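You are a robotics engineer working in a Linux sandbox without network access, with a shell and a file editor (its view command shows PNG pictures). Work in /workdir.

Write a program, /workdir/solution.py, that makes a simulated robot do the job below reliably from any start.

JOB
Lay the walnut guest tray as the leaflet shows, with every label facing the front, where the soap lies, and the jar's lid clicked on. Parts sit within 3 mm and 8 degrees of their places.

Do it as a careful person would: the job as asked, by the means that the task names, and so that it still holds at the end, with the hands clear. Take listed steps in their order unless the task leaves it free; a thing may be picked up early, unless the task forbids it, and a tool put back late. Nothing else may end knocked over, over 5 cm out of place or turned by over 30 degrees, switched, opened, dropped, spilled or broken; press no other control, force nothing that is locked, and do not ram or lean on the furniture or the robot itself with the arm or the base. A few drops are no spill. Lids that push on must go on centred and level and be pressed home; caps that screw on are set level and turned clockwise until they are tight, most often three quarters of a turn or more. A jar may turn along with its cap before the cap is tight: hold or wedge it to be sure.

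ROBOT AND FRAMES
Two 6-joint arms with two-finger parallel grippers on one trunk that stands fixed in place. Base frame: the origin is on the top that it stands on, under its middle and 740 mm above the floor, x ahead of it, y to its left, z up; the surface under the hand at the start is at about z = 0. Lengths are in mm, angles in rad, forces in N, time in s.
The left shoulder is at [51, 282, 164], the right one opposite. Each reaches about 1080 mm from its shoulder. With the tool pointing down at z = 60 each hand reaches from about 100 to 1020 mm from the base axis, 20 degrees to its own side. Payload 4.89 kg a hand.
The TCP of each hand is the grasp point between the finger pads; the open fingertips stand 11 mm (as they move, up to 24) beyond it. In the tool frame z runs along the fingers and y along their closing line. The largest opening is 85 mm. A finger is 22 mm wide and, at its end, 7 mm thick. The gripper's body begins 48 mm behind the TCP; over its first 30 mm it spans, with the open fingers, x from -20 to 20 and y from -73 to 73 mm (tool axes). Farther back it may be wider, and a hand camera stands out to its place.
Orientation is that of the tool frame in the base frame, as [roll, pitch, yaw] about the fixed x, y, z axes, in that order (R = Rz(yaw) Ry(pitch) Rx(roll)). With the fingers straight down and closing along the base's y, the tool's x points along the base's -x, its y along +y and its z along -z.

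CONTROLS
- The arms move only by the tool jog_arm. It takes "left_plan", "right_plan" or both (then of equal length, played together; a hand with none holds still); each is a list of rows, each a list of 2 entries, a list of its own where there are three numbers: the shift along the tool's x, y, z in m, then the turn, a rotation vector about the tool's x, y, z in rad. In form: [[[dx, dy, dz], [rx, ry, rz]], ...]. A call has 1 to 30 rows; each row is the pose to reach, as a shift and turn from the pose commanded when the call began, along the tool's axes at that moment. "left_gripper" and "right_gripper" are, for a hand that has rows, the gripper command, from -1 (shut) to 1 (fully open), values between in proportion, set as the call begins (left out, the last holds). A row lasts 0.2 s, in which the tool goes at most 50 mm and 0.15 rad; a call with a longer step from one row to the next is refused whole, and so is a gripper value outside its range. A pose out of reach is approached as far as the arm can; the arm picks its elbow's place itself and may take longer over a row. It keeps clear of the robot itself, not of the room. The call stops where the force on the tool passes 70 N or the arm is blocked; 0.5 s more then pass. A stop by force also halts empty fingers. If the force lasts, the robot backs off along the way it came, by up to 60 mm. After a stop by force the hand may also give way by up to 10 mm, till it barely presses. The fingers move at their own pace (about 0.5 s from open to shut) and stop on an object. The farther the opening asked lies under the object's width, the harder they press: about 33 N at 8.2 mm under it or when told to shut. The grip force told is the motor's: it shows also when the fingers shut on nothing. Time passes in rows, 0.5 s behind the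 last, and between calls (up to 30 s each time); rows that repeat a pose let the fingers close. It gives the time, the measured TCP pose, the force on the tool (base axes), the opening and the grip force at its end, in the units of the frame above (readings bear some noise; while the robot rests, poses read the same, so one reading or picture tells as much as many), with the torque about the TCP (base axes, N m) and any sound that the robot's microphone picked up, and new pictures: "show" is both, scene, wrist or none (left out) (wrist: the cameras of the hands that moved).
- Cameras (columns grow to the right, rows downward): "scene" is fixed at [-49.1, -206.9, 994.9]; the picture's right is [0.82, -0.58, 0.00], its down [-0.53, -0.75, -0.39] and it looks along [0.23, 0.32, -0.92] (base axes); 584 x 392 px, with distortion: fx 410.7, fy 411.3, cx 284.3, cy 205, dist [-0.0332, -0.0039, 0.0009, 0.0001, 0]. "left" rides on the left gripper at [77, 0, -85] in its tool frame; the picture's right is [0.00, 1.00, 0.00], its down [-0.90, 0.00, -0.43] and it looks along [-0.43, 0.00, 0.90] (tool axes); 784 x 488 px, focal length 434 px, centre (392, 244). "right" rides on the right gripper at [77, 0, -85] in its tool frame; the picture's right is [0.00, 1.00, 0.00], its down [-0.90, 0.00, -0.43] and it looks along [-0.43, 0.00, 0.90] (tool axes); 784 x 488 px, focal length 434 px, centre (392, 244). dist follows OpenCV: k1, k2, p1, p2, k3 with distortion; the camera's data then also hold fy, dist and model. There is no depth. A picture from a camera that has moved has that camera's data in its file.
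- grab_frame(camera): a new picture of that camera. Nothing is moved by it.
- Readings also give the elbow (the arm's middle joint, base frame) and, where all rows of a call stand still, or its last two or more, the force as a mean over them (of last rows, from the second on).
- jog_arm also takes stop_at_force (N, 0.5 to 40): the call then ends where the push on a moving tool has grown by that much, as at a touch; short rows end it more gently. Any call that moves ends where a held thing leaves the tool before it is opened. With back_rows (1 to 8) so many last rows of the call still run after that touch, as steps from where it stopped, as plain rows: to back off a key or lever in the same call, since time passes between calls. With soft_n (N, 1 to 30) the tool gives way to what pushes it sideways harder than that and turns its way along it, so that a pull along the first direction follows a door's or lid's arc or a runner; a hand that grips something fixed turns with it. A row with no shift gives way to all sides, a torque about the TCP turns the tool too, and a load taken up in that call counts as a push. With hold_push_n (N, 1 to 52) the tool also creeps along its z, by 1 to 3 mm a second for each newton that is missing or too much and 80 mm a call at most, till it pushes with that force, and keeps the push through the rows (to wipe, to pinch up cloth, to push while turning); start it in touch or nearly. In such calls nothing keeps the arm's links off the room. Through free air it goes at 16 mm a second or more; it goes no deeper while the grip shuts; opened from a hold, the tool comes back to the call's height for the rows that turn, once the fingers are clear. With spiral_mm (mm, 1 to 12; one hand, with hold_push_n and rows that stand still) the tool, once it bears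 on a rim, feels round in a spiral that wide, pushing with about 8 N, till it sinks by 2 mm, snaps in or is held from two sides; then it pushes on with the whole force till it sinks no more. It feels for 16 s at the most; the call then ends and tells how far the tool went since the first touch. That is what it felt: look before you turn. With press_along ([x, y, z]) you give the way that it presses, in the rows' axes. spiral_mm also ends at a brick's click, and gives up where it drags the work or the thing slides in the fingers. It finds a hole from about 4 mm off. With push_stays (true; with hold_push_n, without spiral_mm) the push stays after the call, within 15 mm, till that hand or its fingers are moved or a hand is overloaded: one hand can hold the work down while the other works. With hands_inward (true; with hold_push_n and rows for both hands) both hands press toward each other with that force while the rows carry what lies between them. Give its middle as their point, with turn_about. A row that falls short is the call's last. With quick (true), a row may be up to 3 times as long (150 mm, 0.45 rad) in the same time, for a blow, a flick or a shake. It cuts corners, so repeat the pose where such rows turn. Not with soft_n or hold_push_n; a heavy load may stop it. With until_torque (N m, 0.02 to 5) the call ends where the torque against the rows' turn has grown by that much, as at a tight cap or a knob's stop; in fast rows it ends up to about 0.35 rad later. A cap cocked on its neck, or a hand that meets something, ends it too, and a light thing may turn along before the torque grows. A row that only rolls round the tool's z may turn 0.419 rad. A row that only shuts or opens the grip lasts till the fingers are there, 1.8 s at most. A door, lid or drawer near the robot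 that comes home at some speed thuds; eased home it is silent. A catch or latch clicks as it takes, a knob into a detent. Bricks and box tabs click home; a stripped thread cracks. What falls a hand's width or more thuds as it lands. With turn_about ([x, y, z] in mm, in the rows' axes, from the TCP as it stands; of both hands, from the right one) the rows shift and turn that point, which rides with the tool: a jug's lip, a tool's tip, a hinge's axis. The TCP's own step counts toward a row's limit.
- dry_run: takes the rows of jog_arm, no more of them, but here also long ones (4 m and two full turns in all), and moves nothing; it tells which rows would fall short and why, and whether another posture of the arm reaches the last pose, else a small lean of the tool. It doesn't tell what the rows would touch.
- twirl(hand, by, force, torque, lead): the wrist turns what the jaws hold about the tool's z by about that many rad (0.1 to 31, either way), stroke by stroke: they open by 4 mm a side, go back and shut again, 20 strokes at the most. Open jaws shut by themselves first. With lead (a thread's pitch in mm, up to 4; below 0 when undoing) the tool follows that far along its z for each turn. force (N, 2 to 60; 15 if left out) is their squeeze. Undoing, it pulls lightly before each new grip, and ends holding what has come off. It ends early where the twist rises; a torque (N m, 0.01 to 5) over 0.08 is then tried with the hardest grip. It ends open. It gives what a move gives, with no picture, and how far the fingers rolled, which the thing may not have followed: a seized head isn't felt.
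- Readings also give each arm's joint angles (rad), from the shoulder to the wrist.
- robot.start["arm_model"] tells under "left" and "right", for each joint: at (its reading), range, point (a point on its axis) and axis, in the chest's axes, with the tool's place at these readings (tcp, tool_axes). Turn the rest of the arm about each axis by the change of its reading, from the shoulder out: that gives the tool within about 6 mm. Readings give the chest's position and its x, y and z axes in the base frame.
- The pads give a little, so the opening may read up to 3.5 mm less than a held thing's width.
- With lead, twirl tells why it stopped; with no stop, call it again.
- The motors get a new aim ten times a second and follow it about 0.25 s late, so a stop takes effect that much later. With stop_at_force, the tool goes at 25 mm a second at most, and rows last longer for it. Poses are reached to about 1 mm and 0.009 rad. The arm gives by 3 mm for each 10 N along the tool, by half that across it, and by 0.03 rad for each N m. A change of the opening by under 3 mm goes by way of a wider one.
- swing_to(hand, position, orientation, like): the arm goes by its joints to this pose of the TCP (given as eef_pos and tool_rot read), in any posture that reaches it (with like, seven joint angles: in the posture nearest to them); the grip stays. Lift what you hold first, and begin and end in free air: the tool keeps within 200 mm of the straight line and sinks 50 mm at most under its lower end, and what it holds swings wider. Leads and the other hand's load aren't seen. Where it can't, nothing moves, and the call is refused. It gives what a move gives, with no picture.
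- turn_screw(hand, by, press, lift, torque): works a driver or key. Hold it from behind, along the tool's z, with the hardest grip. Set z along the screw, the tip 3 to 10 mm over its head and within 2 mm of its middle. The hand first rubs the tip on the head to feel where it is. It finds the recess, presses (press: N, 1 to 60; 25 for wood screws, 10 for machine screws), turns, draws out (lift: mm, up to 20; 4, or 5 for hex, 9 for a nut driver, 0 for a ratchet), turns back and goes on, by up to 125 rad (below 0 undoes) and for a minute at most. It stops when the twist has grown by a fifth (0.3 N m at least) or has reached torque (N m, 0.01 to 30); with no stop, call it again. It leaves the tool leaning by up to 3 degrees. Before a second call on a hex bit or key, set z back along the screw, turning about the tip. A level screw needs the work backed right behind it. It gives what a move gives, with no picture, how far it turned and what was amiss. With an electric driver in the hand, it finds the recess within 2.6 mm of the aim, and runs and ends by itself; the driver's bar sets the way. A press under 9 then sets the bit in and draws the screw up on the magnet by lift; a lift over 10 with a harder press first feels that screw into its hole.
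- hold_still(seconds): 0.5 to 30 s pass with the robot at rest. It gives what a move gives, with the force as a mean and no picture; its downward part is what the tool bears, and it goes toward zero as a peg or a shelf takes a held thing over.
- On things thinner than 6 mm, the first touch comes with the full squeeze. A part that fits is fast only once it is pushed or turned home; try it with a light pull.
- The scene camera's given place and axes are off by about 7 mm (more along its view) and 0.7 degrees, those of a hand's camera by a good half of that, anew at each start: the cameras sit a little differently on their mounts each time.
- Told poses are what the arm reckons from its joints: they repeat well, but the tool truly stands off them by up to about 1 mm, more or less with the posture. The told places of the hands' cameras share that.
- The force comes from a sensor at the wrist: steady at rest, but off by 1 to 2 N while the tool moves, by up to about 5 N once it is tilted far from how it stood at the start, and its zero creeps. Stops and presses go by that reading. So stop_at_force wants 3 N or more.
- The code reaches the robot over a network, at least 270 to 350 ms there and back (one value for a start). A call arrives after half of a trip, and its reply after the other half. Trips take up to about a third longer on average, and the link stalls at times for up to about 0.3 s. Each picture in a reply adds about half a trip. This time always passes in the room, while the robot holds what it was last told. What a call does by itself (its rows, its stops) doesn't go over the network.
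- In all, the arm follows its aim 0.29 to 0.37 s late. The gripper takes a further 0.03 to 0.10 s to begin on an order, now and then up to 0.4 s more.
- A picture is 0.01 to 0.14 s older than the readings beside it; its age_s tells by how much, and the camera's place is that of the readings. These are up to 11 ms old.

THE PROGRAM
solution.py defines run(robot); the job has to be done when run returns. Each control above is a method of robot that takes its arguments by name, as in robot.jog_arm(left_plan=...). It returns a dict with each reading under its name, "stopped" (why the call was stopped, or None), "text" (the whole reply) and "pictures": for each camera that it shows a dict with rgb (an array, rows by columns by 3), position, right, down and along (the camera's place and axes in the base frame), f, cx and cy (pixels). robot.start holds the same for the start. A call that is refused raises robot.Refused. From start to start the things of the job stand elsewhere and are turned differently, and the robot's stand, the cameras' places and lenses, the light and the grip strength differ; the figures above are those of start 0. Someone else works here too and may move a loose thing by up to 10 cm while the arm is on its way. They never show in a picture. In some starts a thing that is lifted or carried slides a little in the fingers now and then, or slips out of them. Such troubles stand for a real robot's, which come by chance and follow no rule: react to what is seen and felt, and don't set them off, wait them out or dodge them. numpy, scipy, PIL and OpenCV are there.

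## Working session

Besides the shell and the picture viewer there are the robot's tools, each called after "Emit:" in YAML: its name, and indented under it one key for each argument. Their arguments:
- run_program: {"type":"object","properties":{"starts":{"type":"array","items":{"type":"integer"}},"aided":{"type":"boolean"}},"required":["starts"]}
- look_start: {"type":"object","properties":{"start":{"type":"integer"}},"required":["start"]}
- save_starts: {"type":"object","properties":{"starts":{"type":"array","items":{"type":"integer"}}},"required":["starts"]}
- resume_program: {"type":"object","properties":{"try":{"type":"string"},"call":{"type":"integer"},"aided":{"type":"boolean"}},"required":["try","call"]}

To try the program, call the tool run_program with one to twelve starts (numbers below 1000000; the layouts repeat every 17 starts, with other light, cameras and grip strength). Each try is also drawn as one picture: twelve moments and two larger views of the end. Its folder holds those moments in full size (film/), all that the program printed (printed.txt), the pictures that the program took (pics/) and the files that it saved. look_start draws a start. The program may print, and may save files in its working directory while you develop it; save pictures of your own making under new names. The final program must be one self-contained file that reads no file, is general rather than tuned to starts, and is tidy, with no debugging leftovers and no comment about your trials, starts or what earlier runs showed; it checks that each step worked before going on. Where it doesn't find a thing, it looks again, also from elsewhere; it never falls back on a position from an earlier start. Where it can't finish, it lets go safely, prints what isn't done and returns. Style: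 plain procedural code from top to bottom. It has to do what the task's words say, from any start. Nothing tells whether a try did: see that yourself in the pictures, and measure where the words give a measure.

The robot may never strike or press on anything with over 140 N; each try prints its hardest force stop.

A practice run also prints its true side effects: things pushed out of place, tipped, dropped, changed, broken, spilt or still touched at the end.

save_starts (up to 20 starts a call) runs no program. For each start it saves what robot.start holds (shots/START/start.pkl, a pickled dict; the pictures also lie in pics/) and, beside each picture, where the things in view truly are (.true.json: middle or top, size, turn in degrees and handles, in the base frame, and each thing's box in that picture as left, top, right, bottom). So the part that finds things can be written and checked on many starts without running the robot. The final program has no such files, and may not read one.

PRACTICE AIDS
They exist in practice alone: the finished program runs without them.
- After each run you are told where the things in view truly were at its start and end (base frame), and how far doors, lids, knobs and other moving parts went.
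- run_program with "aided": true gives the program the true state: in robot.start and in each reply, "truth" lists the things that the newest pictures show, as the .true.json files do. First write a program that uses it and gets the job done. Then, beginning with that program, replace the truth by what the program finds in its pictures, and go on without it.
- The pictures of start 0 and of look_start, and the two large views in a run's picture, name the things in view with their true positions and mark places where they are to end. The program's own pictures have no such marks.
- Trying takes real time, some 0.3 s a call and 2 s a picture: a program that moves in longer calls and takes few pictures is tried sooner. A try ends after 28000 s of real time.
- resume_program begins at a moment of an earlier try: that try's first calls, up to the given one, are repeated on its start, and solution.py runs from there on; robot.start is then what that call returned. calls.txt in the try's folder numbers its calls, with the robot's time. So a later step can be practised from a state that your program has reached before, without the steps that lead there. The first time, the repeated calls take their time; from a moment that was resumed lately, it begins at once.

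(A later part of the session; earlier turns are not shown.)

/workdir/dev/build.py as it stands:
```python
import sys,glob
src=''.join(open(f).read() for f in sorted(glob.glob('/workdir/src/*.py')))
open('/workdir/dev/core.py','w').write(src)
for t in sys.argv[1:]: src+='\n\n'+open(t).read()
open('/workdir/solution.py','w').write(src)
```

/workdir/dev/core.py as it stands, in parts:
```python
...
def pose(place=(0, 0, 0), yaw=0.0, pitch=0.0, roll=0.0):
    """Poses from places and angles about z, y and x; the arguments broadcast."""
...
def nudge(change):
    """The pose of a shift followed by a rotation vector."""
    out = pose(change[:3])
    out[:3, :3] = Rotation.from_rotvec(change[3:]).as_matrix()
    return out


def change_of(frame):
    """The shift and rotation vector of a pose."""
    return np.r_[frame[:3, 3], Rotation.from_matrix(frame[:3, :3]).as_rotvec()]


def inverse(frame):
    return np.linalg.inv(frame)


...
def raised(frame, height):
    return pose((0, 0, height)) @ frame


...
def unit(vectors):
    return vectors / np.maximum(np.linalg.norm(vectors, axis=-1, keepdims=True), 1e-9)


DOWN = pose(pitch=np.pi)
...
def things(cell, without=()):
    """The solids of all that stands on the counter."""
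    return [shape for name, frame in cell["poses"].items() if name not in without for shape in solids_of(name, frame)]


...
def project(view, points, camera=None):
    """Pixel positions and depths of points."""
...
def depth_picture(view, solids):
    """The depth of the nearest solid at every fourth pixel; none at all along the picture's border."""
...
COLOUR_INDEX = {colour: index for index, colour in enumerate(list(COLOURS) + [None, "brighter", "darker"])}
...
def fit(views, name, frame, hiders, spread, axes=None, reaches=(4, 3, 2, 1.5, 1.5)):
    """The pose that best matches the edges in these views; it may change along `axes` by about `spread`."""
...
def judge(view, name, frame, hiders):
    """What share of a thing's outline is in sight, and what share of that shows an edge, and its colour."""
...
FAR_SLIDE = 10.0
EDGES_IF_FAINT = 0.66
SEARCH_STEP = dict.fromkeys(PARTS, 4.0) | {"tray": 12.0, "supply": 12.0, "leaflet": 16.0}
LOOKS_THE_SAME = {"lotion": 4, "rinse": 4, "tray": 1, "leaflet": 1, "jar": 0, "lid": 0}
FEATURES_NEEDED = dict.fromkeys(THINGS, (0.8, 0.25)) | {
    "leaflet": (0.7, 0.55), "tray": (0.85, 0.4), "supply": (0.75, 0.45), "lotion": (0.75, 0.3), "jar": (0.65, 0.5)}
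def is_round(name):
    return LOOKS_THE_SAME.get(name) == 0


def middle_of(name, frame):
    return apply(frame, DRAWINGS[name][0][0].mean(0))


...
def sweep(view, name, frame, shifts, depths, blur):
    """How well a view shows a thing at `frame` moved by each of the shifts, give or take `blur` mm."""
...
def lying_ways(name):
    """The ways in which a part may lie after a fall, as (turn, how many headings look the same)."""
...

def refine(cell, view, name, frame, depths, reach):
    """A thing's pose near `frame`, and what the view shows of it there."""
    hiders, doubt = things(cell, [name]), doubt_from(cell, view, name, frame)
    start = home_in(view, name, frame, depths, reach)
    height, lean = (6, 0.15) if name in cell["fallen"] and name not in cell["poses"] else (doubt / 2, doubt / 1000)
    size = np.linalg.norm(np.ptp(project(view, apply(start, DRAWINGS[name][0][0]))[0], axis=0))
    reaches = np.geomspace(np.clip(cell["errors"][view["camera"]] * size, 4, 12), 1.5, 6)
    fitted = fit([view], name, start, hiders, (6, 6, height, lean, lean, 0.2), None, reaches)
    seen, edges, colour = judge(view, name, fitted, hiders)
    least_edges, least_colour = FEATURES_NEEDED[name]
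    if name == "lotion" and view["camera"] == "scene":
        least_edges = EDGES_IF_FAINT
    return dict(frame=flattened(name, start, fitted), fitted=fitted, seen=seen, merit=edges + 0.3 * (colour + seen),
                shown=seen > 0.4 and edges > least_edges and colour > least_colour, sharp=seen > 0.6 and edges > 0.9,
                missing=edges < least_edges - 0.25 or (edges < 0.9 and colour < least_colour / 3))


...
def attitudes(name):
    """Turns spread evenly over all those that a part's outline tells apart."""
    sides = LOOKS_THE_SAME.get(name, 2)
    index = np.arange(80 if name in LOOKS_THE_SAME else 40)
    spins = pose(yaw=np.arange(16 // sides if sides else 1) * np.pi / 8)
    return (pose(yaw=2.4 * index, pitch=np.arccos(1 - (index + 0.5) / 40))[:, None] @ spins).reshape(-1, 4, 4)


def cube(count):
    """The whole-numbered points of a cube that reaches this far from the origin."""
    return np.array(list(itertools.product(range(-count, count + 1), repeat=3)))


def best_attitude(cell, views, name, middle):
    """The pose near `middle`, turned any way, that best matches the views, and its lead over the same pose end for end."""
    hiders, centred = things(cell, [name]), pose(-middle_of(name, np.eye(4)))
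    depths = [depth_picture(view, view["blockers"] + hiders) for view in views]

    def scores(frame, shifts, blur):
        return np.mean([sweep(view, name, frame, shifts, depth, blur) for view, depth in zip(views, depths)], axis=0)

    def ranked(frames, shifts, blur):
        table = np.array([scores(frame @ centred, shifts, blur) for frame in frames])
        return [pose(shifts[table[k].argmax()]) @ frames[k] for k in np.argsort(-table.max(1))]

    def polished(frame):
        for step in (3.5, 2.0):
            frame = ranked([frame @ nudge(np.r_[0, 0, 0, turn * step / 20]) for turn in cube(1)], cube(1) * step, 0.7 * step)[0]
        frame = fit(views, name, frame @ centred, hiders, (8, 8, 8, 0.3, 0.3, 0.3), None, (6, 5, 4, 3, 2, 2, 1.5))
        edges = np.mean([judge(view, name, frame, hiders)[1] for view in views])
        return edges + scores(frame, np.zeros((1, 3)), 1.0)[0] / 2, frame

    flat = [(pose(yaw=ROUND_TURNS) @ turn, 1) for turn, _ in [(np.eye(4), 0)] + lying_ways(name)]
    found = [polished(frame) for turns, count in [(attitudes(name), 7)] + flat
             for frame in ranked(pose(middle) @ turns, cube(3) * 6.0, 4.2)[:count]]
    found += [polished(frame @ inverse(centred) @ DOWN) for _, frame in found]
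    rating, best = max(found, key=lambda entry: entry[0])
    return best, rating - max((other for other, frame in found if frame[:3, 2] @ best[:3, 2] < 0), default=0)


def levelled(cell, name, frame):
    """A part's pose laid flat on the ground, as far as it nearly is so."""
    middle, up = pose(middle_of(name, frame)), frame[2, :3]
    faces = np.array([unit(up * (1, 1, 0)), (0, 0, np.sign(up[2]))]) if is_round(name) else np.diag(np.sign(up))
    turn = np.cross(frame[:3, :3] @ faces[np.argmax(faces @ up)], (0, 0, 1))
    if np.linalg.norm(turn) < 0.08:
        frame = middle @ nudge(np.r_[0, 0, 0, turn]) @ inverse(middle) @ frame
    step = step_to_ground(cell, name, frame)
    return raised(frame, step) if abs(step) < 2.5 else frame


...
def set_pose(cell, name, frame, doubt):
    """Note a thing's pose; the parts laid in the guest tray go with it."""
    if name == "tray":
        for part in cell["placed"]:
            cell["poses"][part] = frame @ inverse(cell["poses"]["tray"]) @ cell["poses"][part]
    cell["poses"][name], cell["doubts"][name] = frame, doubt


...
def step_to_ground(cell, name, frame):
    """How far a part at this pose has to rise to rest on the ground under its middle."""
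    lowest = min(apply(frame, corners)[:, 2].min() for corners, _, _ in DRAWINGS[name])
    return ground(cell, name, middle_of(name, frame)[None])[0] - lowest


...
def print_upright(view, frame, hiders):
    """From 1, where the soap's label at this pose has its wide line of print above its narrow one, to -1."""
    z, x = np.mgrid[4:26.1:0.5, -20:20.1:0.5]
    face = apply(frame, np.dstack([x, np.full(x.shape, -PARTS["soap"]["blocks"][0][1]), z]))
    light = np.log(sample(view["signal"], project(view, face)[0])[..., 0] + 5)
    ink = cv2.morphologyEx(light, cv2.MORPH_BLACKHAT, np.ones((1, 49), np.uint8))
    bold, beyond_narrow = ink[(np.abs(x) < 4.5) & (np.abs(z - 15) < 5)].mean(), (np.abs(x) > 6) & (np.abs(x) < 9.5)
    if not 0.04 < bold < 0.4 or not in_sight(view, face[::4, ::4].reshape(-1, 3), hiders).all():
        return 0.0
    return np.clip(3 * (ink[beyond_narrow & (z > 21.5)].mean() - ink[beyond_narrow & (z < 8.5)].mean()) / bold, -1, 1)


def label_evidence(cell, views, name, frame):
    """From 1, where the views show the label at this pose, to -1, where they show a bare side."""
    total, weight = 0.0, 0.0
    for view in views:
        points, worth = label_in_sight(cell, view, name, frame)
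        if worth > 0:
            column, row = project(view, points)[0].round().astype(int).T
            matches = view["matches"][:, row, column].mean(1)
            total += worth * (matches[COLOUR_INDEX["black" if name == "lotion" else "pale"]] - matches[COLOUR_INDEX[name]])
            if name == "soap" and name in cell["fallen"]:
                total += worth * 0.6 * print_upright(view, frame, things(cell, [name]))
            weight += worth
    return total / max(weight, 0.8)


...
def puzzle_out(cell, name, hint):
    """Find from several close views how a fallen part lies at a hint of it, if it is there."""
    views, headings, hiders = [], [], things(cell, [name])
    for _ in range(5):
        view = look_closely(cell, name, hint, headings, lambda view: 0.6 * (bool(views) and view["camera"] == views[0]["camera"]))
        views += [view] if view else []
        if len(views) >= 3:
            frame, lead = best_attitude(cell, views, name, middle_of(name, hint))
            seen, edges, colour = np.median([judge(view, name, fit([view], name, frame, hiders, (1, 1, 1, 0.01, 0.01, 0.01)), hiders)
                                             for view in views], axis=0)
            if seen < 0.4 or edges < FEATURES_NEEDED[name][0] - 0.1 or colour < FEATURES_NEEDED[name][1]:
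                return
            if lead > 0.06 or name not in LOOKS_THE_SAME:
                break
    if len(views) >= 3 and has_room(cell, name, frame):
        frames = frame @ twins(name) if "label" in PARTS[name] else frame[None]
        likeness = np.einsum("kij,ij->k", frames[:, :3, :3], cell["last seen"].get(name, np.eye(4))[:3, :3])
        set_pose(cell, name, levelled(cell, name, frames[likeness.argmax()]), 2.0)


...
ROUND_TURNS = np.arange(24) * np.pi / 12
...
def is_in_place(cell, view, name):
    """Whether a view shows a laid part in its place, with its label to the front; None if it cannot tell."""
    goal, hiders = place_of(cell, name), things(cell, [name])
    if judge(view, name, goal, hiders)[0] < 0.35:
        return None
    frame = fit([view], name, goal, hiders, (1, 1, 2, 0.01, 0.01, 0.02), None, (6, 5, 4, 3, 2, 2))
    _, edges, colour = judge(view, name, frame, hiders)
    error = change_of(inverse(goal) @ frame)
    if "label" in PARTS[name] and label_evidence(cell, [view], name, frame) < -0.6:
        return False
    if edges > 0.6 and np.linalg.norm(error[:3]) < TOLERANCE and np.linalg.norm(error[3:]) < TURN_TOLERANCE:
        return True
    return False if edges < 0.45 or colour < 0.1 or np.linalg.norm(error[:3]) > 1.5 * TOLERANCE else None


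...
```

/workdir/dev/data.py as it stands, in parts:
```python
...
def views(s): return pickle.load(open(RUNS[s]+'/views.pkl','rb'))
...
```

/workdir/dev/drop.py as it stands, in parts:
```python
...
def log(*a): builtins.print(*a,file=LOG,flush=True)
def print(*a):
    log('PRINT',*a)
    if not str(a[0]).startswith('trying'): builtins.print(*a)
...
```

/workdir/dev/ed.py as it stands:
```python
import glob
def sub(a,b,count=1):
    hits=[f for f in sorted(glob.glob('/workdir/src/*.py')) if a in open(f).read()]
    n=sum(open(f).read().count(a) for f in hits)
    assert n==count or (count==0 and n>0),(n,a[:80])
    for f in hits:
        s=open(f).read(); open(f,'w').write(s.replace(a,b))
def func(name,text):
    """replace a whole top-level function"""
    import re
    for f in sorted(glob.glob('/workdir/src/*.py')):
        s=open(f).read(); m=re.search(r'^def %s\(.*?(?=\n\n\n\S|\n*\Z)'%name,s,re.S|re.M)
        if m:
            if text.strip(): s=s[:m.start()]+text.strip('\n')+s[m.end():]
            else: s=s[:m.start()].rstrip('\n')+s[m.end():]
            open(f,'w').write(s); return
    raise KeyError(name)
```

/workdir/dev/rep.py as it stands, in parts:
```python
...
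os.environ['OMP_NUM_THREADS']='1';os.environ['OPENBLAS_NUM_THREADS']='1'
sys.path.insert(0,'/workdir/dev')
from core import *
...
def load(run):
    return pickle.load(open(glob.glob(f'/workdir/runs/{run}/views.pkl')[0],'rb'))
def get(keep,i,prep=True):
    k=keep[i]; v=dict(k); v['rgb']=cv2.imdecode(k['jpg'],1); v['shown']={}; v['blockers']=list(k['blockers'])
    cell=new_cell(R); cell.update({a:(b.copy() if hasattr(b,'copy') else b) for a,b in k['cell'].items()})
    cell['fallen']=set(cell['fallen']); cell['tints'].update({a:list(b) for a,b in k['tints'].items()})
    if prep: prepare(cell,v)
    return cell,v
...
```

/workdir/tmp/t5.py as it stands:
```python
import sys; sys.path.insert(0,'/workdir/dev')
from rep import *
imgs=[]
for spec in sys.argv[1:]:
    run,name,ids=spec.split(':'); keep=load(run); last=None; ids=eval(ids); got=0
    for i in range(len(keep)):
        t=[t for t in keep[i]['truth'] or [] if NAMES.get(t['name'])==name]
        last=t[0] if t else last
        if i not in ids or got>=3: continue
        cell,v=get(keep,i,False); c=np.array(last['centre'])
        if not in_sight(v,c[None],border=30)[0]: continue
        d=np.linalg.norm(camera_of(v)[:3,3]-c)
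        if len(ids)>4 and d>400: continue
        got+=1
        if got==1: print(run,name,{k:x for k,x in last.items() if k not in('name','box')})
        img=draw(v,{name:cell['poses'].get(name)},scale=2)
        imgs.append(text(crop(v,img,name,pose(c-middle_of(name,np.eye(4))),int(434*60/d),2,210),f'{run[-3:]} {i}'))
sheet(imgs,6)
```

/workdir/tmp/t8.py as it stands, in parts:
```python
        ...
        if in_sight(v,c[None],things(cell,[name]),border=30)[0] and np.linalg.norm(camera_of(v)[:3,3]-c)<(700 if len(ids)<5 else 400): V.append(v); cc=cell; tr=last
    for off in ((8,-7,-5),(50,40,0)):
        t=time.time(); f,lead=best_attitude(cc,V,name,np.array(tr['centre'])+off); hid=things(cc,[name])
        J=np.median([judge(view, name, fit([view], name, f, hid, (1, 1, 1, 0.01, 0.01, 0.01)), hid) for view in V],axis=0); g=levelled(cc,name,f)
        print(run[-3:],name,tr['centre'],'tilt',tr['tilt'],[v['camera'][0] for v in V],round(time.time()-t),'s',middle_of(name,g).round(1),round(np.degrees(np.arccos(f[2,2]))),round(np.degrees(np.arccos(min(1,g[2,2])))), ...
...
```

```bash
cd /workdir && python - <<'EOF'
import sys; sys.path.insert(0,'dev')
from ed import *
sub('''face[::4, ::4].reshape(-1, 3)''','''face[np.abs(x) < 12][::7]''')
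sub('''total += worth * 0.6 * print_upright''','''total += worth * print_upright''')
sub('''edges < FEATURES_NEEDED[name][0] - 0.1 or colour < FEATURES_NEEDED[name][1]:''','''edges < EDGES_IF_FAINT or colour < FEATURES_NEEDED[name][1] / 3:''')
EOF
python dev/build.py dev/drop.py; python tmp/t10.py | head -5; sed -n '/DROPPED lid/,$p' runs/028_start141/log.txt | cut -c1-170 | awk '/view/{printf "%s ", $2 $3 ":" $NF; next} {print}' | cut -c1-330 | head -50
```

```text
82 0.458787
84 0.503071
85 0.34139904
88 0.2902664
95 0.48518556
  DROPPED lid [104.7   32.79 119.94]
  LOSE lid [104.7   32.79 119.94]
PRINT trying again: the lid slipped out of the fingers
 recover ->  | call 629 clock 1661.3 cpu 0
135r:trsu 136r:su 137r:su 138r:su 139r:su  calibrate left tray -> False | call 644 clock 1705.3 cpu 0
 plan_move lid -> ('lid', 'right', 1.93, 'tilt', 0.8, array([300. , -43. ,  22.5])) | call 644 clock 1705.3 cpu 40
140r:['examine'] 141r:su 142r:suli   LOSE lid [ 94.25 172.29  24.63]
143r:su 144r:su 145r:su 146r:su 147r:su 148r:su   LOSE lid [ 93.38 173.07  23.41]
149r:trsu 150r:su 151r:su 152r:su 153r:suli  examine lid right ->  | call 693 clock 1871.4 cpu 32
 calibrate left tray -> False | call 693 clock 1871.4 cpu 0
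 plan_move lid -> ('lid', 'left', 2.45, 'tilt', 0.8, array([300. , -43. ,  22.5])) | call 693 clock 1871.4 cpu 40
154l:lesuli 155l:su  take ->  | call 709 clock 1941.3 cpu 2
  carry left -> True | call 711 clock 1951.4 cpu 1
156l:] 157l:li  set_down left -> True | call 719 clock 1967.0 cpu 1
 calibrate left tray -> False | call 719 clock 1967.0 cpu 0
 plan_move lid -> ('lid', 'right', 4.27, 'tilt', 0.8, array([300., -55.,   0.])) | call 719 clock 1967.0 cpu 11
158r:li 159r:li  examine lid right ->  | call 726 clock 2000.3 cpu 2
 calibrate left tray -> False | call 726 clock 2000.3 cpu 0
 plan_move lid -> ('lid', 'right', 4.27, 'tilt', 0.8, array([300., -55.,   0.])) | call 726 clock 2000.3 cpu 11
160r:suli 161r:li  take ->  | call 739 clock 2037.1 cpu 1
  carry right -> True | call 742 clock 2051.6 cpu 1
162r:0.4] 163r:li  set_down right -> True | call 750 clock 2066.8 cpu 1
 calibrate left tray -> False | call 750 clock 2066.8 cpu 0
 plan_move lid -> ('lid', 'right', 1.64, 'tilt', 0.3, '') | call 750 clock 2066.8 cpu 3
164r:li 165r:li  examine lid right ->  | call 757 clock 2088.1 cpu 2
 calibrate left tray -> False | call 757 clock 2088.1 cpu 0
 plan_move lid -> ('lid', 'right', 1.64, 'tilt', 0.3, '') | call 757 clock 2088.1 cpu 3
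166r:li 167r:['take']  take ->  | call 771 clock 2124.3 cpu 1
  carry right -> True | call 772 clock 2129.1 cpu 0
168r:-0.7] 169r:-0.4]  put_in_place right ->  | call 784 clock 2150.0 cpu 1
170r:[]       inplace lid False
171r:tr       inplace lid False
  LOSE lid [116.66 -43.2   45.  ]
 confirm ->  | call 789 clock 2156.5 cpu 1
172r:tr 173r:tr 174r:tr 175r:lesu  calibrate left tray -> False | call 803 clock 2196.8 cpu 0
 plan_move lid -> ('lid', 'right', 1.58, 'tilt', 0.3, '') | call 803 clock 2196.8 cpu 3
176r:tr 177r:suli 178r:trsuli  examine lid right ->  | call 814 clock 2235.9 cpu 4
 calibrate left tray -> False | call 814 clock 2235.9 cpu 0
 plan_move lid -> ('lid', 'right', 1.58, 'tilt', 0.3, '') | call 814 clock 2235.9 cpu 3
179r:trli 180r:li  take ->  | call 827 clock 2263.6 cpu 1
  carry right -> True | call 829 clock 2273.2 cpu 0
181r:1.6] 182r:-0.2]  put_in_place right ->  | call 841 clock 2294.2 cpu 1
183r:tr  confirm ->  | call 843 clock 2295.6 cpu 0
  ! 848 2310.4 ['heard: snap']
 press_lid ->  | call 849 clock 2312.1 cpu 0
184r:tr  confirm ->  | call 852 clock 2321.8 cpu 5
PRINT The guest tray is laid.
```

```bash
cd /workdir && python tmp/t5.py "028_start141:lid:[140,141,142]" "028_start141:lid:[154,157,158]" "028_start141:lid:[163,166,167]" "028_start141:lid:[168,169,170]" "028_start141:lid:[171,172,173]" "028_start141:lid:[177,179,180]"
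```

```text
028_start141 lid {'centre': [94.0, 171.0, 13.0], 'size': [45.0, 45.0, 17.0], 'yaw': -134.0, 'tilt': 180, 'foot_top_z': [4.0, 21.0]}
028_start141 lid {'centre': [300.0, -51.0, 23.0], 'size': [45.0, 45.0, 17.0], 'yaw': 0.0, 'tilt': 90, 'foot_top_z': [-9.0, 54.0]}
028_start141 lid {'centre': [302.0, -60.0, 9.0], 'size': [45.0, 45.0, 17.0], 'yaw': 72.0, 'tilt': 0, 'foot_top_z': [0.0, 17.0]}
028_start141 lid {'centre': [116.0, -44.0, 157.0], 'size': [45.0, 45.0, 17.0], 'yaw': -178.0, 'tilt': 1, 'foot_top_z': [148.0, 166.0]}
028_start141 lid {'centre': [117.0, -44.0, 55.0], 'size': [45.0, 45.0, 17.0], 'yaw': -177.0, 'tilt': 0, 'foot_top_z': [46.0, 63.0]}
028_start141 lid {'centre': [117.0, -44.0, 55.0], 'size': [45.0, 45.0, 17.0], 'yaw': -177.0, 'tilt': 0, 'foot_top_z': [46.0, 63.0]}
```

View /workdir/tmp/a.png

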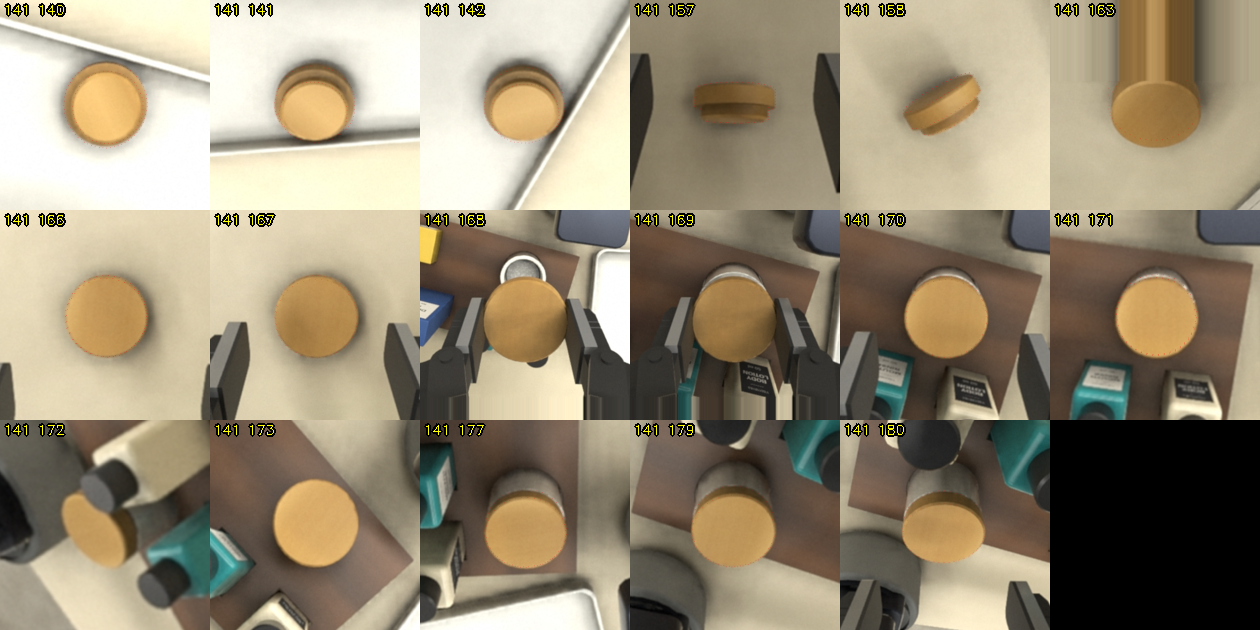

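```bash
cd /workdir && cat > tmp/t14.py <<'EOF'
import sys; sys.path.insert(0,'/workdir/dev')
from rep import *
keep=load('028_start141')
for i in (140,141,142,170,171,183):
    cell,v=get(keep,i); name='lid'; hid=things(cell,[name]); g=cell['poses']['lid']
    f=fit([v], name, g, hid, (1, 1, 2, 0.01, 0.01, 0.02), None, (6, 5, 4, 3, 2, 2))
    (x,y),_=project(v,middle_of(name,f)); p=v['rgb'][int(y),int(x)].astype(float)
    print(i,g[2,2],np.array(judge(v,name,f,hid)),change_of(inverse(g)@f),p,np.log(p[[0,2]]/p[1]),np.median(cell['tints'][v['camera']],axis=0),v['matches'][COLOUR_INDEX['lid'],int(y),int(x)],np.percentile(v['rgb'][...,1],[50,70,90]))
EOF
python tmp/t14.py
```

```text
140 -0.9841868562587429 [0.94 0.72 0.97] [-0.56  0.11  3.1  -0.   -0.   -0.  ] [253. 204. 125.] [ 0.22 -0.49] [ 0.06 -0.17] 0.9889791 [224. 253. 255.]
141 -0.9841868562587429 [1.   0.72 0.87] [-0.65  0.25  1.43  0.    0.   -0.  ] [244. 199. 128.] [ 0.2  -0.44] [ 0.06 -0.17] 0.8941479 [218. 239. 255.]
142 -0.9841868562587429 [1.   0.53 0.7 ] [-0.69  0.95  1.5   0.01 -0.   -0.  ] [237. 194. 129.] [ 0.2  -0.41] [ 0.06 -0.17] 0.7158094 [212. 237. 254.]
170 0.9999999999999992 [1.   0.89 0.91] [-0.84 -1.45  4.62  0.   -0.    0.  ] [192. 149.  88.] [ 0.25 -0.53] [ 0.06 -0.17] 0.9591699 [140. 189. 249.]
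171 0.9999999999999992 [1.   0.93 0.9 ] [-0.56 -0.01  4.67  0.   -0.   -0.  ] [207. 161.  95.] [ 0.25 -0.53] [ 0.06 -0.17] 0.97568893 [196. 217. 252.]
183 0.9999999999999994 [0.89 0.75 0.68] [-0.86  2.18  1.82 -0.01 -0.    0.  ] [177. 134.  73.] [ 0.28 -0.61] [ 0.06 -0.17] 0.44359764 [154. 214. 241.]
```

```bash
cd /workdir && python - <<'EOF'
import sys; sys.path.insert(0,'dev')
from ed import *
func('best_attitude','''def best_attitude(cell, views, name, middle):
    """The pose near `middle`, turned any way, that best matches the views, and its lead over the same pose end for end."""
    hiders, centred = things(cell, [name]), pose(-middle_of(name, np.eye(4)))
    depths = [depth_picture(view, view["blockers"] + hiders) for view in views]

    def scores(frame, shifts, blur):
        return np.mean([sweep(view, name, frame, shifts, depth, blur) for view, depth in zip(views, depths)], axis=0)

    def ranked(frames, shifts, blur):
        table = np.array([scores(frame @ centred, shifts, blur) for frame in frames])
        return [pose(shifts[table[k].argmax()]) @ frames[k] for k in np.argsort(-table.max(1))]

    def rated(frame, spread, bonus):
        frame = fit(views, name, frame, hiders, spread, None, (6, 5, 4, 3, 2, 2, 1.5))
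        edges = np.mean([judge(view, name, frame, hiders)[1] for view in views])
        return edges + scores(frame, np.zeros((1, 3)), 1.0)[0] / 2 + bonus, frame

    def polished(frame):
        for step in (3.5, 2.0):
            frame = ranked([frame @ nudge(np.r_[0, 0, 0, turn * step / 20]) for turn in cube(1)], cube(1) * step, 0.7 * step)[0]
        return rated(frame @ centred, (8, 8, 8, 0.3, 0.3, 0.3), 0.0)

    flat = [(pose(yaw=ROUND_TURNS) @ turn, 1) for turn, _ in [(np.eye(4), 0)] + lying_ways(name)]
    found = [polished(frame) for turns, count in [(attitudes(name), 7)] + flat
             for frame in ranked(pose(middle) @ turns, cube(3) * 6.0, 4.2)[:count]]
    found += [polished(frame @ inverse(centred) @ DOWN) for _, frame in found]
    found += [rated(levelled(cell, name, frame), (8, 8, 0.02, 1e-4, 1e-4, 0.3), FLAT_BONUS) for _, frame in found]
    rating, best = max(found, key=lambda entry: entry[0])
    return best, rating - max((other for other, frame in found if frame[:3, 2] @ best[:3, 2] < 0), default=0)
''')
func('levelled','''def levelled(cell, name, frame):
    """A part's pose laid flat on the ground, on the side that is nearest to it."""
    middle, up = pose(middle_of(name, frame)), frame[2, :3]
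    faces = np.array([unit(up * (1, 1, 0)), (0, 0, np.sign(up[2]))]) if is_round(name) else np.diag(np.sign(up))
    turn = Rotation.align_vectors([(0, 0, 1)], [frame[:3, :3] @ faces[np.argmax(faces @ up)]])[0].as_rotvec()
    frame = middle @ nudge(np.r_[0, 0, 0, turn]) @ inverse(middle) @ frame
    return raised(frame, step_to_ground(cell, name, frame))
''')
sub('''set_pose(cell, name, levelled(cell, name, frames[likeness.argmax()]), 2.0)''','''set_pose(cell, name, frames[likeness.argmax()], 2.0)''')
sub('''EDGES_IF_FAINT = 0.66
''','''EDGES_IF_FAINT = 0.66
FLAT_BONUS = 0.08
''')
sub('''    error = change_of(inverse(goal) @ frame)
    if "label"''','''    error = change_of(inverse(goal) @ frame) * (1, 1, 0.5, 1, 1, 1)
    if "label"''')
EOF
python dev/build.py dev/drop.py; python -c "import scipy; print(scipy.__version__)"; sed -i 's/g=levelled(cc,name,f)/g=f/; s/g=levelled(cc,name,\(best_attitude(cc,V,name,np.array(tr\[.centre.\]))\[0\]\))/g=\1/; s/for off in ((8,-7,-5),(50,40,0))/for off in ((8,-7,-5),)/' tmp/t8.py; grep -h -A1 -E "DROPPED (jar|lid)" runs/027_start1{47,48,40,39}/log.txt | head -0; for r in 027_start147 027_start148 027_start140 027_start139; do echo $r $(grep -A5 -E "DROPPED (jar|lid)" runs/$r/log.txt | grep -E "view|DROP" | awk '{print $2}' | tr '\n' ' '); done
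```

```text
1.16.1
027_start147 jar 106 lid 119 120
027_start148 jar 83 84
027_start140 jar 69
027_start139 jar 80 81
```

```bash
cd /workdir && (timeout 500 python tmp/t8.py "028_start141:lid:[137,138,139]" "028_start141:lid:[146,147,148]" "027_start147:lid:range(119,150)" "027_start148:jar:range(83,110)" "027_start140:jar:range(69,100)" "027_start139:jar:range(80,110)" > tmp/o1.txt 2>&1 &  timeout 500 python tmp/t8.py "028_start138:lotion:range(24,45)" "028_start139:lotion:range(28,45)" "027_start138:soap:[62,63,64]" "027_start140:soap:[57,58,59]" "028_start147:soap:[79,80,81]" "028_start147:jar:[108,109,110]" > tmp/o2.txt 2>&1; wait; cat tmp/o1.txt tmp/o2.txt)
```

```text
numpy/_core/fromnumeric.py:3860: RuntimeWarning: Mean of empty slice.
  return _methods._mean(a, axis=axis, dtype=dtype,
numpy/_core/_methods.py:144: RuntimeWarning: invalid value encountered in scalar divide
  ret = ret.dtype.type(ret / rcount)
141 lid [94.0, 171.0, 13.0] tilt 180 ['r', 'r', 'r'] 9 s [ 94.4 172.1   9. ] 180 180 lead 0.1 [1.   0.86 0.7 ]
141 lid [94.0, 171.0, 13.0] tilt 180 ['r', 'r', 'r'] 9 s [ 94.4 171.9  10. ] 175 175 lead 0.05 [0.96 0.79 0.86]
147 lid [181.0, 1.0, 19.0] tilt 51 ['r', 'r'] 6 s [180.1   1.7  21.6] 38 38 lead 0.06 [1.   0.7  0.67]
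148 jar [196.0, -62.0, 35.0] tilt 39 ['r', 'r', 'r'] 9 s [196.2 -60.5  34.2] 37 37 lead 0.11 [1.   0.84 0.94]
140 jar [95.0, -27.0, 31.0] tilt 32 ['r', 'r', 'r'] 9 s [ 94.8 -27.1  30.9] 31 31 lead 0.16 [1.   0.9  0.69]
Traceback (most recent call last):
  File "/workdir/tmp/t8.py", line 13, in <module>
    t=time.time(); f,lead=best_attitude(cc,V,name,np.array(tr['centre'])+off); hid=things(cc,[name])
                          ~~~~~~~~~~~~~^^^^^^^^^^^^^^^^^^^^^^^^^^^^^^^^^^^^^^
  File "/workdir/dev/core.py", line 1095, in best_attitude
    for frame in ranked(pose(middle) @ turns, cube(3) * 6.0, 4.2)[:count]]
                 ~~~~~~^^^^^^^^^^^^^^^^^^^^^^^^^^^^^^^^^^^^^^^^^^
  File "/workdir/dev/core.py", line 1081, in ranked
    return [pose(shifts[table[k].argmax()]) @ frames[k] for k in np.argsort(-table.max(1))]
                                                                             ~~~~~~~~~^^^
numpy.exceptions.AxisError: axis 1 is out of bounds for array of dimension 1
138 lotion [213.0, 134.0, 24.0] tilt 96 ['r', 'r', 'r'] 12 s [218.7 139.9  25.4] 96 96 lead 0.17 [1.   0.88 0.22]
139 lotion [-31.0, 340.0, 15.0] tilt 90 ['r', 'r', 'l'] 12 s [-27.8 333.9  15. ] 90 90 lead 0.36 [1.   0.85 0.41]
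138 soap [277.0, 386.0, 15.0] tilt 180 ['r', 'r', 'r'] 11 s [277.4 386.9  15. ] 180 180 lead 0.19 [1.   1.   0.73]
[ 1.67 -0.15  0.09 -0.15] [-1. -1.  1.  1.]
140 soap [184.0, 139.0, 19.0] tilt 0 ['r', 'l', 'l'] 10 s [183.6 138.4  19. ] 180 180 lead 0.23 [1.   0.99 0.99]
[-0.96  0.05 -0.95  0.81] [-1. -1.  1.  1.]
147 soap [296.0, 71.0, 19.0] tilt 180 ['r', 'r', 'r'] 11 s [295.4  70.8  19. ] 180 180 lead 0.39 [0.97 1.   0.99]
[-0.95 -0.15 -0.95 -0.15] [-1. -1.  1.  1.]
147 jar [208.0, 119.0, 27.0] tilt 0 ['r', 'r', 'r'] 9 s [207.2 118.8  27. ] 0 0 lead 0.23 [1.   0.9  0.99]
```

```bash
cd /workdir && python - <<'EOF'
import sys; sys.path.insert(0,'dev')
from ed import *
sub('''    least_edges, least_colour = FEATURES_NEEDED[name]
    if name == "lotion" and view["camera"] == "scene":
        least_edges = EDGES_IF_FAINT
''','''    least_edges, least_colour = features_needed(cell, view, name)
''')
sub('''def refine(cell, view, name, frame, depths, reach):''','''def features_needed(cell, view, name):
    """On what share of a thing's outline a view has to show an edge, and on what share its colour."""
    edges, colour = FEATURES_NEEDED[name]
    if name in cell["fallen"]:
        return EDGES_IF_FAINT, colour / 3
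    return EDGES_IF_FAINT if name == "lotion" and view["camera"] == "scene" else edges, colour


def refine(cell, view, name, frame, depths, reach):''')
sub('''            seen, edges, colour = np.median([judge(view, name, fit([view], name, frame, hiders, (1, 1, 1, 0.01, 0.01, 0.01)), hiders)
                                             for view in views], axis=0)
            if seen < 0.4 or edges < EDGES_IF_FAINT or colour < FEATURES_NEEDED[name][1] / 3:
                return
''','''            shares = np.median([judge(view, name, fit([view], name, frame, hiders, (1, 1, 1, 0.01, 0.01, 0.01)), hiders)
                                for view in views], axis=0)
            if (shares < (0.4, *features_needed(cell, views[0], name))).any():
                return
''')
EOF
python dev/build.py dev/watch.py; cp -r src tmp/src_029; cat dev/dig.sh
```

```text
#!/bin/bash
# short digest of runs matching $1
for d in /workdir/runs/$1; do
echo "== $(basename $d): $(grep -c ' view ' $d/log.txt) views, $(grep -c SPIRAL $d/log.txt) spirals, $(tail -1 $d/calls.txt | cut -d' ' -f1-3)"
grep -E "PRINT|LOSE|ERR|MOVED|UNSEEN|LYING|out of reach|joints|Error|False|inplace|set_down|plan_move.*(None|array)|^  ! " $d/log.txt | grep -v -E "\[.set_down.\] [a-z]* *(held[^U]*)?$|calibrate .* -> False|it sank and bears|heard: snap'\]|guest tray is laid|where the push|touch" | sed 's/^ *//' | cut -c1-${2:-170} | head -${3:-25}
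done
```

Emit:
run_program:
  starts: [153,154,156,158,160,162,164,165,167,169]
  aided: true

```text
start 153: the program ran to its end; ended at 981 s after 407 calls; force stops 0; side effects: none; picture: runs/029_start153/film.png
truly, at the start (base frame, mm): walnut guest tray middle [152.0, -145.0, 11.0], turned -83.0 degrees; body lotion bottle middle [300.0, 330.0, 41.0], turned 166.0 degrees; mouth rinse bottle middle [315.0, -14.0, 41.0], turned -77.0 degrees; dental kit carton middle [-41.0, 235.0, 45.0], turned -16.0 degrees; shower cap carton middle [285.0, 152.0, 31.0], turned -109.0 degrees; wrapped face soap middle [124.0, 285.0, 19.0], turned -90.0 degrees; cotton pad jar middle [126.0, 180.0, 27.0], turned -90.0 degrees; bamboo jar lid middle [127.0, 74.0, 13.0], turned 79.0 degrees; guest tray leaflet middle [481.0, 19.0, 133.0], turned -92.0 degrees
truly, at the end (base frame, mm): walnut guest tray middle [152.0, -144.0, 11.0], turned -83.0 degrees; body lotion bottle middle [170.0, -43.0, 47.0], turned -83.0 degrees; mouth rinse bottle middle [177.0, -96.0, 47.0], turned -83.0 degrees; dental kit carton middle [184.0, -160.0, 51.0], turned -83.0 degrees; shower cap carton middle [193.0, -230.0, 37.0], turned -83.0 degrees; wrapped face soap middle [128.0, -203.0, 21.0], turned -83.0 degrees; cotton pad jar middle [116.0, -77.0, 29.0], turned -89.0 degrees; bamboo jar lid middle [116.0, -77.0, 54.0], turned -138.0 degrees
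The guest tray is laid.

start 154: the program ran to its end; ended at 171 s after 66 calls; force stops 0; side effects: none; picture: runs/029_start154/film.png
truly, at the start (base frame, mm): walnut guest tray middle [132.0, -162.0, 11.0], turned -82.0 degrees; body lotion bottle middle [33.0, 263.0, 41.0], turned 6.0 degrees; mouth rinse bottle middle [293.0, -40.0, 41.0], turned -67.0 degrees; dental kit carton middle [317.0, 41.0, 45.0], turned 129.0 degrees; shower cap carton middle [288.0, 116.0, 31.0], turned 26.0 degrees; wrapped face soap middle [124.0, 285.0, 19.0], turned -90.0 degrees; cotton pad jar middle [126.0, 180.0, 27.0], turned -90.0 degrees; bamboo jar lid middle [126.0, 90.0, 13.0], turned -90.0 degrees; guest tray leaflet middle [486.0, 30.0, 133.0], turned -92.0 degrees
truly, at the end (base frame, mm): walnut guest tray middle [132.0, -162.0, 11.0], turned -82.0 degrees; body lotion bottle middle [33.0, 263.0, 41.0], turned 6.0 degrees; mouth rinse bottle middle [293.0, -40.0, 41.0], turned -67.0 degrees; dental kit carton middle [317.0, 41.0, 45.0], turned 129.0 degrees; shower cap carton middle [288.0, 116.0, 31.0], turned 26.0 degrees; wrapped face soap middle [124.0, 285.0, 19.0], turned -90.0 degrees; cotton pad jar middle [126.0, 180.0, 27.0], turned -90.0 degrees; bamboo jar lid middle [126.0, 90.0, 13.0], turned -90.0 degrees
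EXC RuntimeError('call cap')

start 156: the program ran to its end; ended at 2433 s after 901 calls; force stops 0; side effects: none; picture: runs/029_start156/film.png
truly, at the start (base frame, mm): walnut guest tray middle [167.0, -161.0, 11.0], turned -92.0 degrees; body lotion bottle middle [-20.0, 264.0, 41.0], turned -84.0 degrees; mouth rinse bottle middle [369.0, 212.0, 41.0], turned 126.0 degrees; dental kit carton middle [211.0, 377.0, 45.0], turned -164.0 degrees; shower cap carton middle [330.0, 334.0, 31.0], turned -89.0 degrees; wrapped face soap middle [141.0, 260.0, 19.0], turned -107.0 degrees; cotton pad jar middle [125.0, 176.0, 27.0], turned -90.0 degrees; bamboo jar lid middle [126.0, 86.0, 13.0], turned -90.0 degrees; guest tray leaflet middle [408.0, -105.0, 133.0], turned -107.0 degrees; white supply tray middle [159.0, 187.0, 7.0], turned -90.0 degrees
truly, at the end (base frame, mm): walnut guest tray middle [171.0, -141.0, 11.0], turned -92.0 degrees; body lotion bottle middle [-20.0, 264.0, 41.0], turned -84.0 degrees; mouth rinse bottle middle [185.0, -60.0, 36.0], turned -73.0 degrees; dental kit carton middle [202.0, -141.0, 48.0], turned -90.0 degrees; shower cap carton middle [200.0, -232.0, 37.0], turned -92.0 degrees; wrapped face soap middle [138.0, -204.0, 30.0], turned -92.0 degrees; cotton pad jar middle [137.0, -82.0, 44.0], turned 13.0 degrees; bamboo jar lid middle [126.0, 86.0, 13.0], turned -90.0 degrees; white supply tray middle [159.0, 187.0, 7.0], turned -90.0 degrees; guest tray leaflet middle [408.0, -105.0, 133.0], turned -107.0 degrees
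while recovering: the soap slipped out of the fingers
EXC RuntimeError('call cap')

start 158: the program ran to its end; ended at 1296 s after 497 calls; force stops 0; side effects: none; picture: runs/029_start158/film.png
truly, at the start (base frame, mm): walnut guest tray middle [135.0, -121.0, 11.0], turned -97.0 degrees; body lotion bottle middle [283.0, 259.0, 41.0], turned 156.0 degrees; dental kit carton middle [169.0, 97.0, 49.0], turned -112.0 degrees; shower cap carton middle [264.0, 80.0, 31.0], turned 150.0 degrees; wrapped face soap middle [98.0, 249.0, 19.0], turned 37.0 degrees; cotton pad jar middle [110.0, 180.0, 27.0], turned -84.0 degrees; bamboo jar lid middle [105.0, 65.0, 13.0], turned 141.0 degrees; guest tray leaflet middle [496.0, 3.0, 133.0], turned -90.0 degrees
truly, at the end (base frame, mm): walnut guest tray middle [136.0, -120.0, 11.0], turned -98.0 degrees; body lotion bottle middle [180.0, -28.0, 47.0], turned -98.0 degrees; mouth rinse bottle middle [173.0, -80.0, 47.0], turned -98.0 degrees; dental kit carton middle [164.0, -144.0, 51.0], turned -98.0 degrees; shower cap carton middle [155.0, -214.0, 37.0], turned -98.0 degrees; wrapped face soap middle [98.0, -170.0, 21.0], turned -97.0 degrees; cotton pad jar middle [118.0, -45.0, 29.0], turned -95.0 degrees; bamboo jar lid middle [118.0, -45.0, 54.0], turned 155.0 degrees
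The guest tray is laid.

start 160: the program ran to its end; ended at 856 s after 365 calls; force stops 0; side effects: none; picture: runs/029_start160/film.png
truly, at the start (base frame, mm): walnut guest tray middle [178.0, -223.0, 11.0], turned 141.0 degrees; mouth rinse bottle middle [281.0, 51.0, 41.0], turned -62.0 degrees; dental kit carton middle [-26.0, 259.0, 45.0], turned 113.0 degrees; shower cap carton middle [323.0, 225.0, 31.0], turned -5.0 degrees; wrapped face soap middle [143.0, 293.0, 19.0], turned 109.0 degrees; cotton pad jar middle [126.0, 180.0, 27.0], turned -90.0 degrees; bamboo jar lid middle [133.0, 108.0, 13.0], turned -131.0 degrees; guest tray leaflet middle [472.0, -100.0, 133.0], turned -97.0 degrees
truly, at the end (base frame, mm): walnut guest tray middle [179.0, -224.0, 11.0], turned 141.0 degrees; body lotion bottle middle [236.0, -309.0, 47.0], turned 141.0 degrees; mouth rinse bottle middle [195.0, -276.0, 47.0], turned 141.0 degrees; dental kit carton middle [144.0, -234.0, 51.0], turned 141.0 degrees; shower cap carton middle [89.0, -191.0, 37.0], turned 141.0 degrees; wrapped face soap middle [156.0, -166.0, 21.0], turned 141.0 degrees; cotton pad jar middle [252.0, -247.0, 29.0], turned -173.0 degrees; bamboo jar lid middle [252.0, -247.0, 54.0], turned 19.0 degrees
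The guest tray is laid.

start 162: the program ran to its end; ended at 1698 s after 641 calls; force stops 0; side effects: none; picture: runs/029_start162/film.png
truly, at the start (base frame, mm): walnut guest tray middle [205.0, -193.0, 11.0], turned -10.0 degrees; body lotion bottle middle [380.0, 258.0, 41.0], turned 142.0 degrees; mouth rinse bottle middle [209.0, 215.0, 45.0], turned 166.0 degrees; dental kit carton middle [50.0, 173.0, 45.0], turned 112.0 degrees; shower cap carton middle [181.0, -38.0, 31.0], turned -117.0 degrees; wrapped face soap middle [136.0, 282.0, 19.0], turned -92.0 degrees; cotton pad jar middle [134.0, 177.0, 27.0], turned -92.0 degrees; bamboo jar lid middle [140.0, 103.0, 13.0], turned 94.0 degrees; guest tray leaflet middle [509.0, -53.0, 133.0], turned -89.0 degrees; white supply tray middle [169.0, 186.0, 7.0], turned -92.0 degrees
truly, at the end (base frame, mm): walnut guest tray middle [205.0, -194.0, 11.0], turned -10.0 degrees; body lotion bottle middle [113.0, -146.0, 47.0], turned -10.0 degrees; mouth rinse bottle middle [166.0, -155.0, 47.0], turned -10.0 degrees; dental kit carton middle [230.0, -167.0, 51.0], turned -10.0 degrees; shower cap carton middle [299.0, -179.0, 37.0], turned -10.0 degrees; wrapped face soap middle [254.0, -234.0, 21.0], turned -10.0 degrees; cotton pad jar middle [130.0, -209.0, 29.0], turned -74.0 degrees; bamboo jar lid middle [130.0, -209.0, 54.0], turned 178.0 degrees
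The guest tray is laid.

start 164: the program ran to its end; ended at 781 s after 360 calls; force stops 0; side effects: none; picture: runs/029_start164/film.png
truly, at the start (base frame, mm): walnut guest tray middle [150.0, -143.0, 11.0], turned -85.0 degrees; body lotion bottle middle [87.0, 98.0, 41.0], turned -6.0 degrees; mouth rinse bottle middle [258.0, -30.0, 41.0], turned 164.0 degrees; dental kit carton middle [-7.0, 298.0, 45.0], turned 38.0 degrees; shower cap carton middle [272.0, 370.0, 31.0], turned 31.0 degrees; wrapped face soap middle [212.0, 243.0, 19.0], turned -88.0 degrees; cotton pad jar middle [217.0, 145.0, 27.0], turned -173.0 degrees; bamboo jar lid middle [212.0, 71.0, 13.0], turned 37.0 degrees; guest tray leaflet middle [478.0, -62.0, 133.0], turned -81.0 degrees; white supply tray middle [248.0, 186.0, 7.0], turned -87.0 degrees
truly, at the end (base frame, mm): walnut guest tray middle [150.0, -141.0, 11.0], turned -85.0 degrees; body lotion bottle middle [172.0, -40.0, 47.0], turned -84.0 degrees; mouth rinse bottle middle [177.0, -93.0, 47.0], turned -85.0 degrees; dental kit carton middle [182.0, -158.0, 51.0], turned -85.0 degrees; shower cap carton middle [189.0, -227.0, 37.0], turned -85.0 degrees; wrapped face soap middle [124.0, -198.0, 21.0], turned -85.0 degrees; cotton pad jar middle [117.0, -72.0, 29.0], turned 156.0 degrees; bamboo jar lid middle [117.0, -72.0, 55.0], turned -5.0 degrees
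The guest tray is laid.

start 165: the program ran to its end; ended at 848 s after 360 calls; force stops 0; side effects: none; picture: runs/029_start165/film.png
truly, at the start (base frame, mm): walnut guest tray middle [168.0, 119.0, 11.0], turned 84.0 degrees; body lotion bottle middle [90.0, -117.0, 45.0], turned 2.0 degrees; mouth rinse bottle middle [43.0, 164.0, 41.0], turned -16.0 degrees; dental kit carton middle [334.0, -273.0, 45.0], turned -83.0 degrees; shower cap carton middle [-3.0, -211.0, 31.0], turned 0.0 degrees; wrapped face soap middle [176.0, -285.0, 19.0], turned 90.0 degrees; cotton pad jar middle [155.0, -177.0, 27.0], turned 87.0 degrees; bamboo jar lid middle [174.0, -90.0, 13.0], turned 90.0 degrees
truly, at the end (base frame, mm): walnut guest tray middle [168.0, 118.0, 11.0], turned 84.0 degrees; body lotion bottle middle [127.0, 23.0, 47.0], turned 84.0 degrees; mouth rinse bottle middle [133.0, 76.0, 47.0], turned 84.0 degrees; dental kit carton middle [140.0, 141.0, 51.0], turned 84.0 degrees; shower cap carton middle [148.0, 211.0, 37.0], turned 84.0 degrees; wrapped face soap middle [204.0, 170.0, 21.0], turned 84.0 degrees; cotton pad jar middle [188.0, 45.0, 29.0], turned 154.0 degrees; bamboo jar lid middle [188.0, 45.0, 55.0], turned -99.0 degrees
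The guest tray is laid.

start 167: the program ran to its end; ended at 957 s after 390 calls; force stops 0; side effects: none; picture: runs/029_start167/film.png
truly, at the start (base frame, mm): walnut guest tray middle [150.0, -167.0, 11.0], turned -85.0 degrees; body lotion bottle middle [175.0, 234.0, 45.0], turned -160.0 degrees; mouth rinse bottle middle [273.0, 395.0, 41.0], turned 5.0 degrees; dental kit carton middle [306.0, 160.0, 45.0], turned -152.0 degrees; shower cap carton middle [36.0, 116.0, 31.0], turned 1.0 degrees; wrapped face soap middle [124.0, 269.0, 19.0], turned -88.0 degrees; cotton pad jar middle [126.0, 149.0, 27.0], turned 110.0 degrees; bamboo jar lid middle [116.0, 66.0, 13.0], turned -17.0 degrees; guest tray leaflet middle [390.0, -93.0, 133.0], turned -92.0 degrees
truly, at the end (base frame, mm): walnut guest tray middle [149.0, -168.0, 11.0], turned -86.0 degrees; body lotion bottle middle [173.0, -68.0, 47.0], turned -86.0 degrees; mouth rinse bottle middle [176.0, -121.0, 47.0], turned -86.0 degrees; dental kit carton middle [181.0, -186.0, 51.0], turned -86.0 degrees; shower cap carton middle [186.0, -256.0, 37.0], turned -86.0 degrees; wrapped face soap middle [122.0, -224.0, 21.0], turned -86.0 degrees; cotton pad jar middle [117.0, -100.0, 29.0], turned -78.0 degrees; bamboo jar lid middle [117.0, -100.0, 54.0], turned -174.0 degrees
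The guest tray is laid.

start 169: the program ran to its end; ended at 1061 s after 417 calls; force stops 0; side effects: none; picture: runs/029_start169/film.png
truly, at the start (base frame, mm): walnut guest tray middle [143.0, -154.0, 11.0], turned -92.0 degrees; body lotion bottle middle [372.0, 245.0, 41.0], turned 159.0 degrees; mouth rinse bottle middle [268.0, -123.0, 41.0], turned 121.0 degrees; dental kit carton middle [-34.0, 232.0, 45.0], turned 128.0 degrees; shower cap carton middle [215.0, 378.0, 31.0], turned -135.0 degrees; wrapped face soap middle [124.0, 285.0, 19.0], turned -90.0 degrees; cotton pad jar middle [138.0, 196.0, 27.0], turned 68.0 degrees; bamboo jar lid middle [143.0, 113.0, 13.0], turned 111.0 degrees; guest tray leaflet middle [447.0, -119.0, 133.0], turned -79.0 degrees
truly, at the end (base frame, mm): walnut guest tray middle [141.0, -151.0, 11.0], turned -92.0 degrees; body lotion bottle middle [177.0, -54.0, 47.0], turned -92.0 degrees; mouth rinse bottle middle [174.0, -107.0, 47.0], turned -93.0 degrees; dental kit carton middle [172.0, -172.0, 51.0], turned -92.0 degrees; shower cap carton middle [168.0, -242.0, 37.0], turned -93.0 degrees; wrapped face soap middle [108.0, -205.0, 21.0], turned -93.0 degrees; cotton pad jar middle [117.0, -79.0, 29.0], turned 12.0 degrees; bamboo jar lid middle [117.0, -79.0, 55.0], turned -179.0 degrees
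The guest tray is laid.
```

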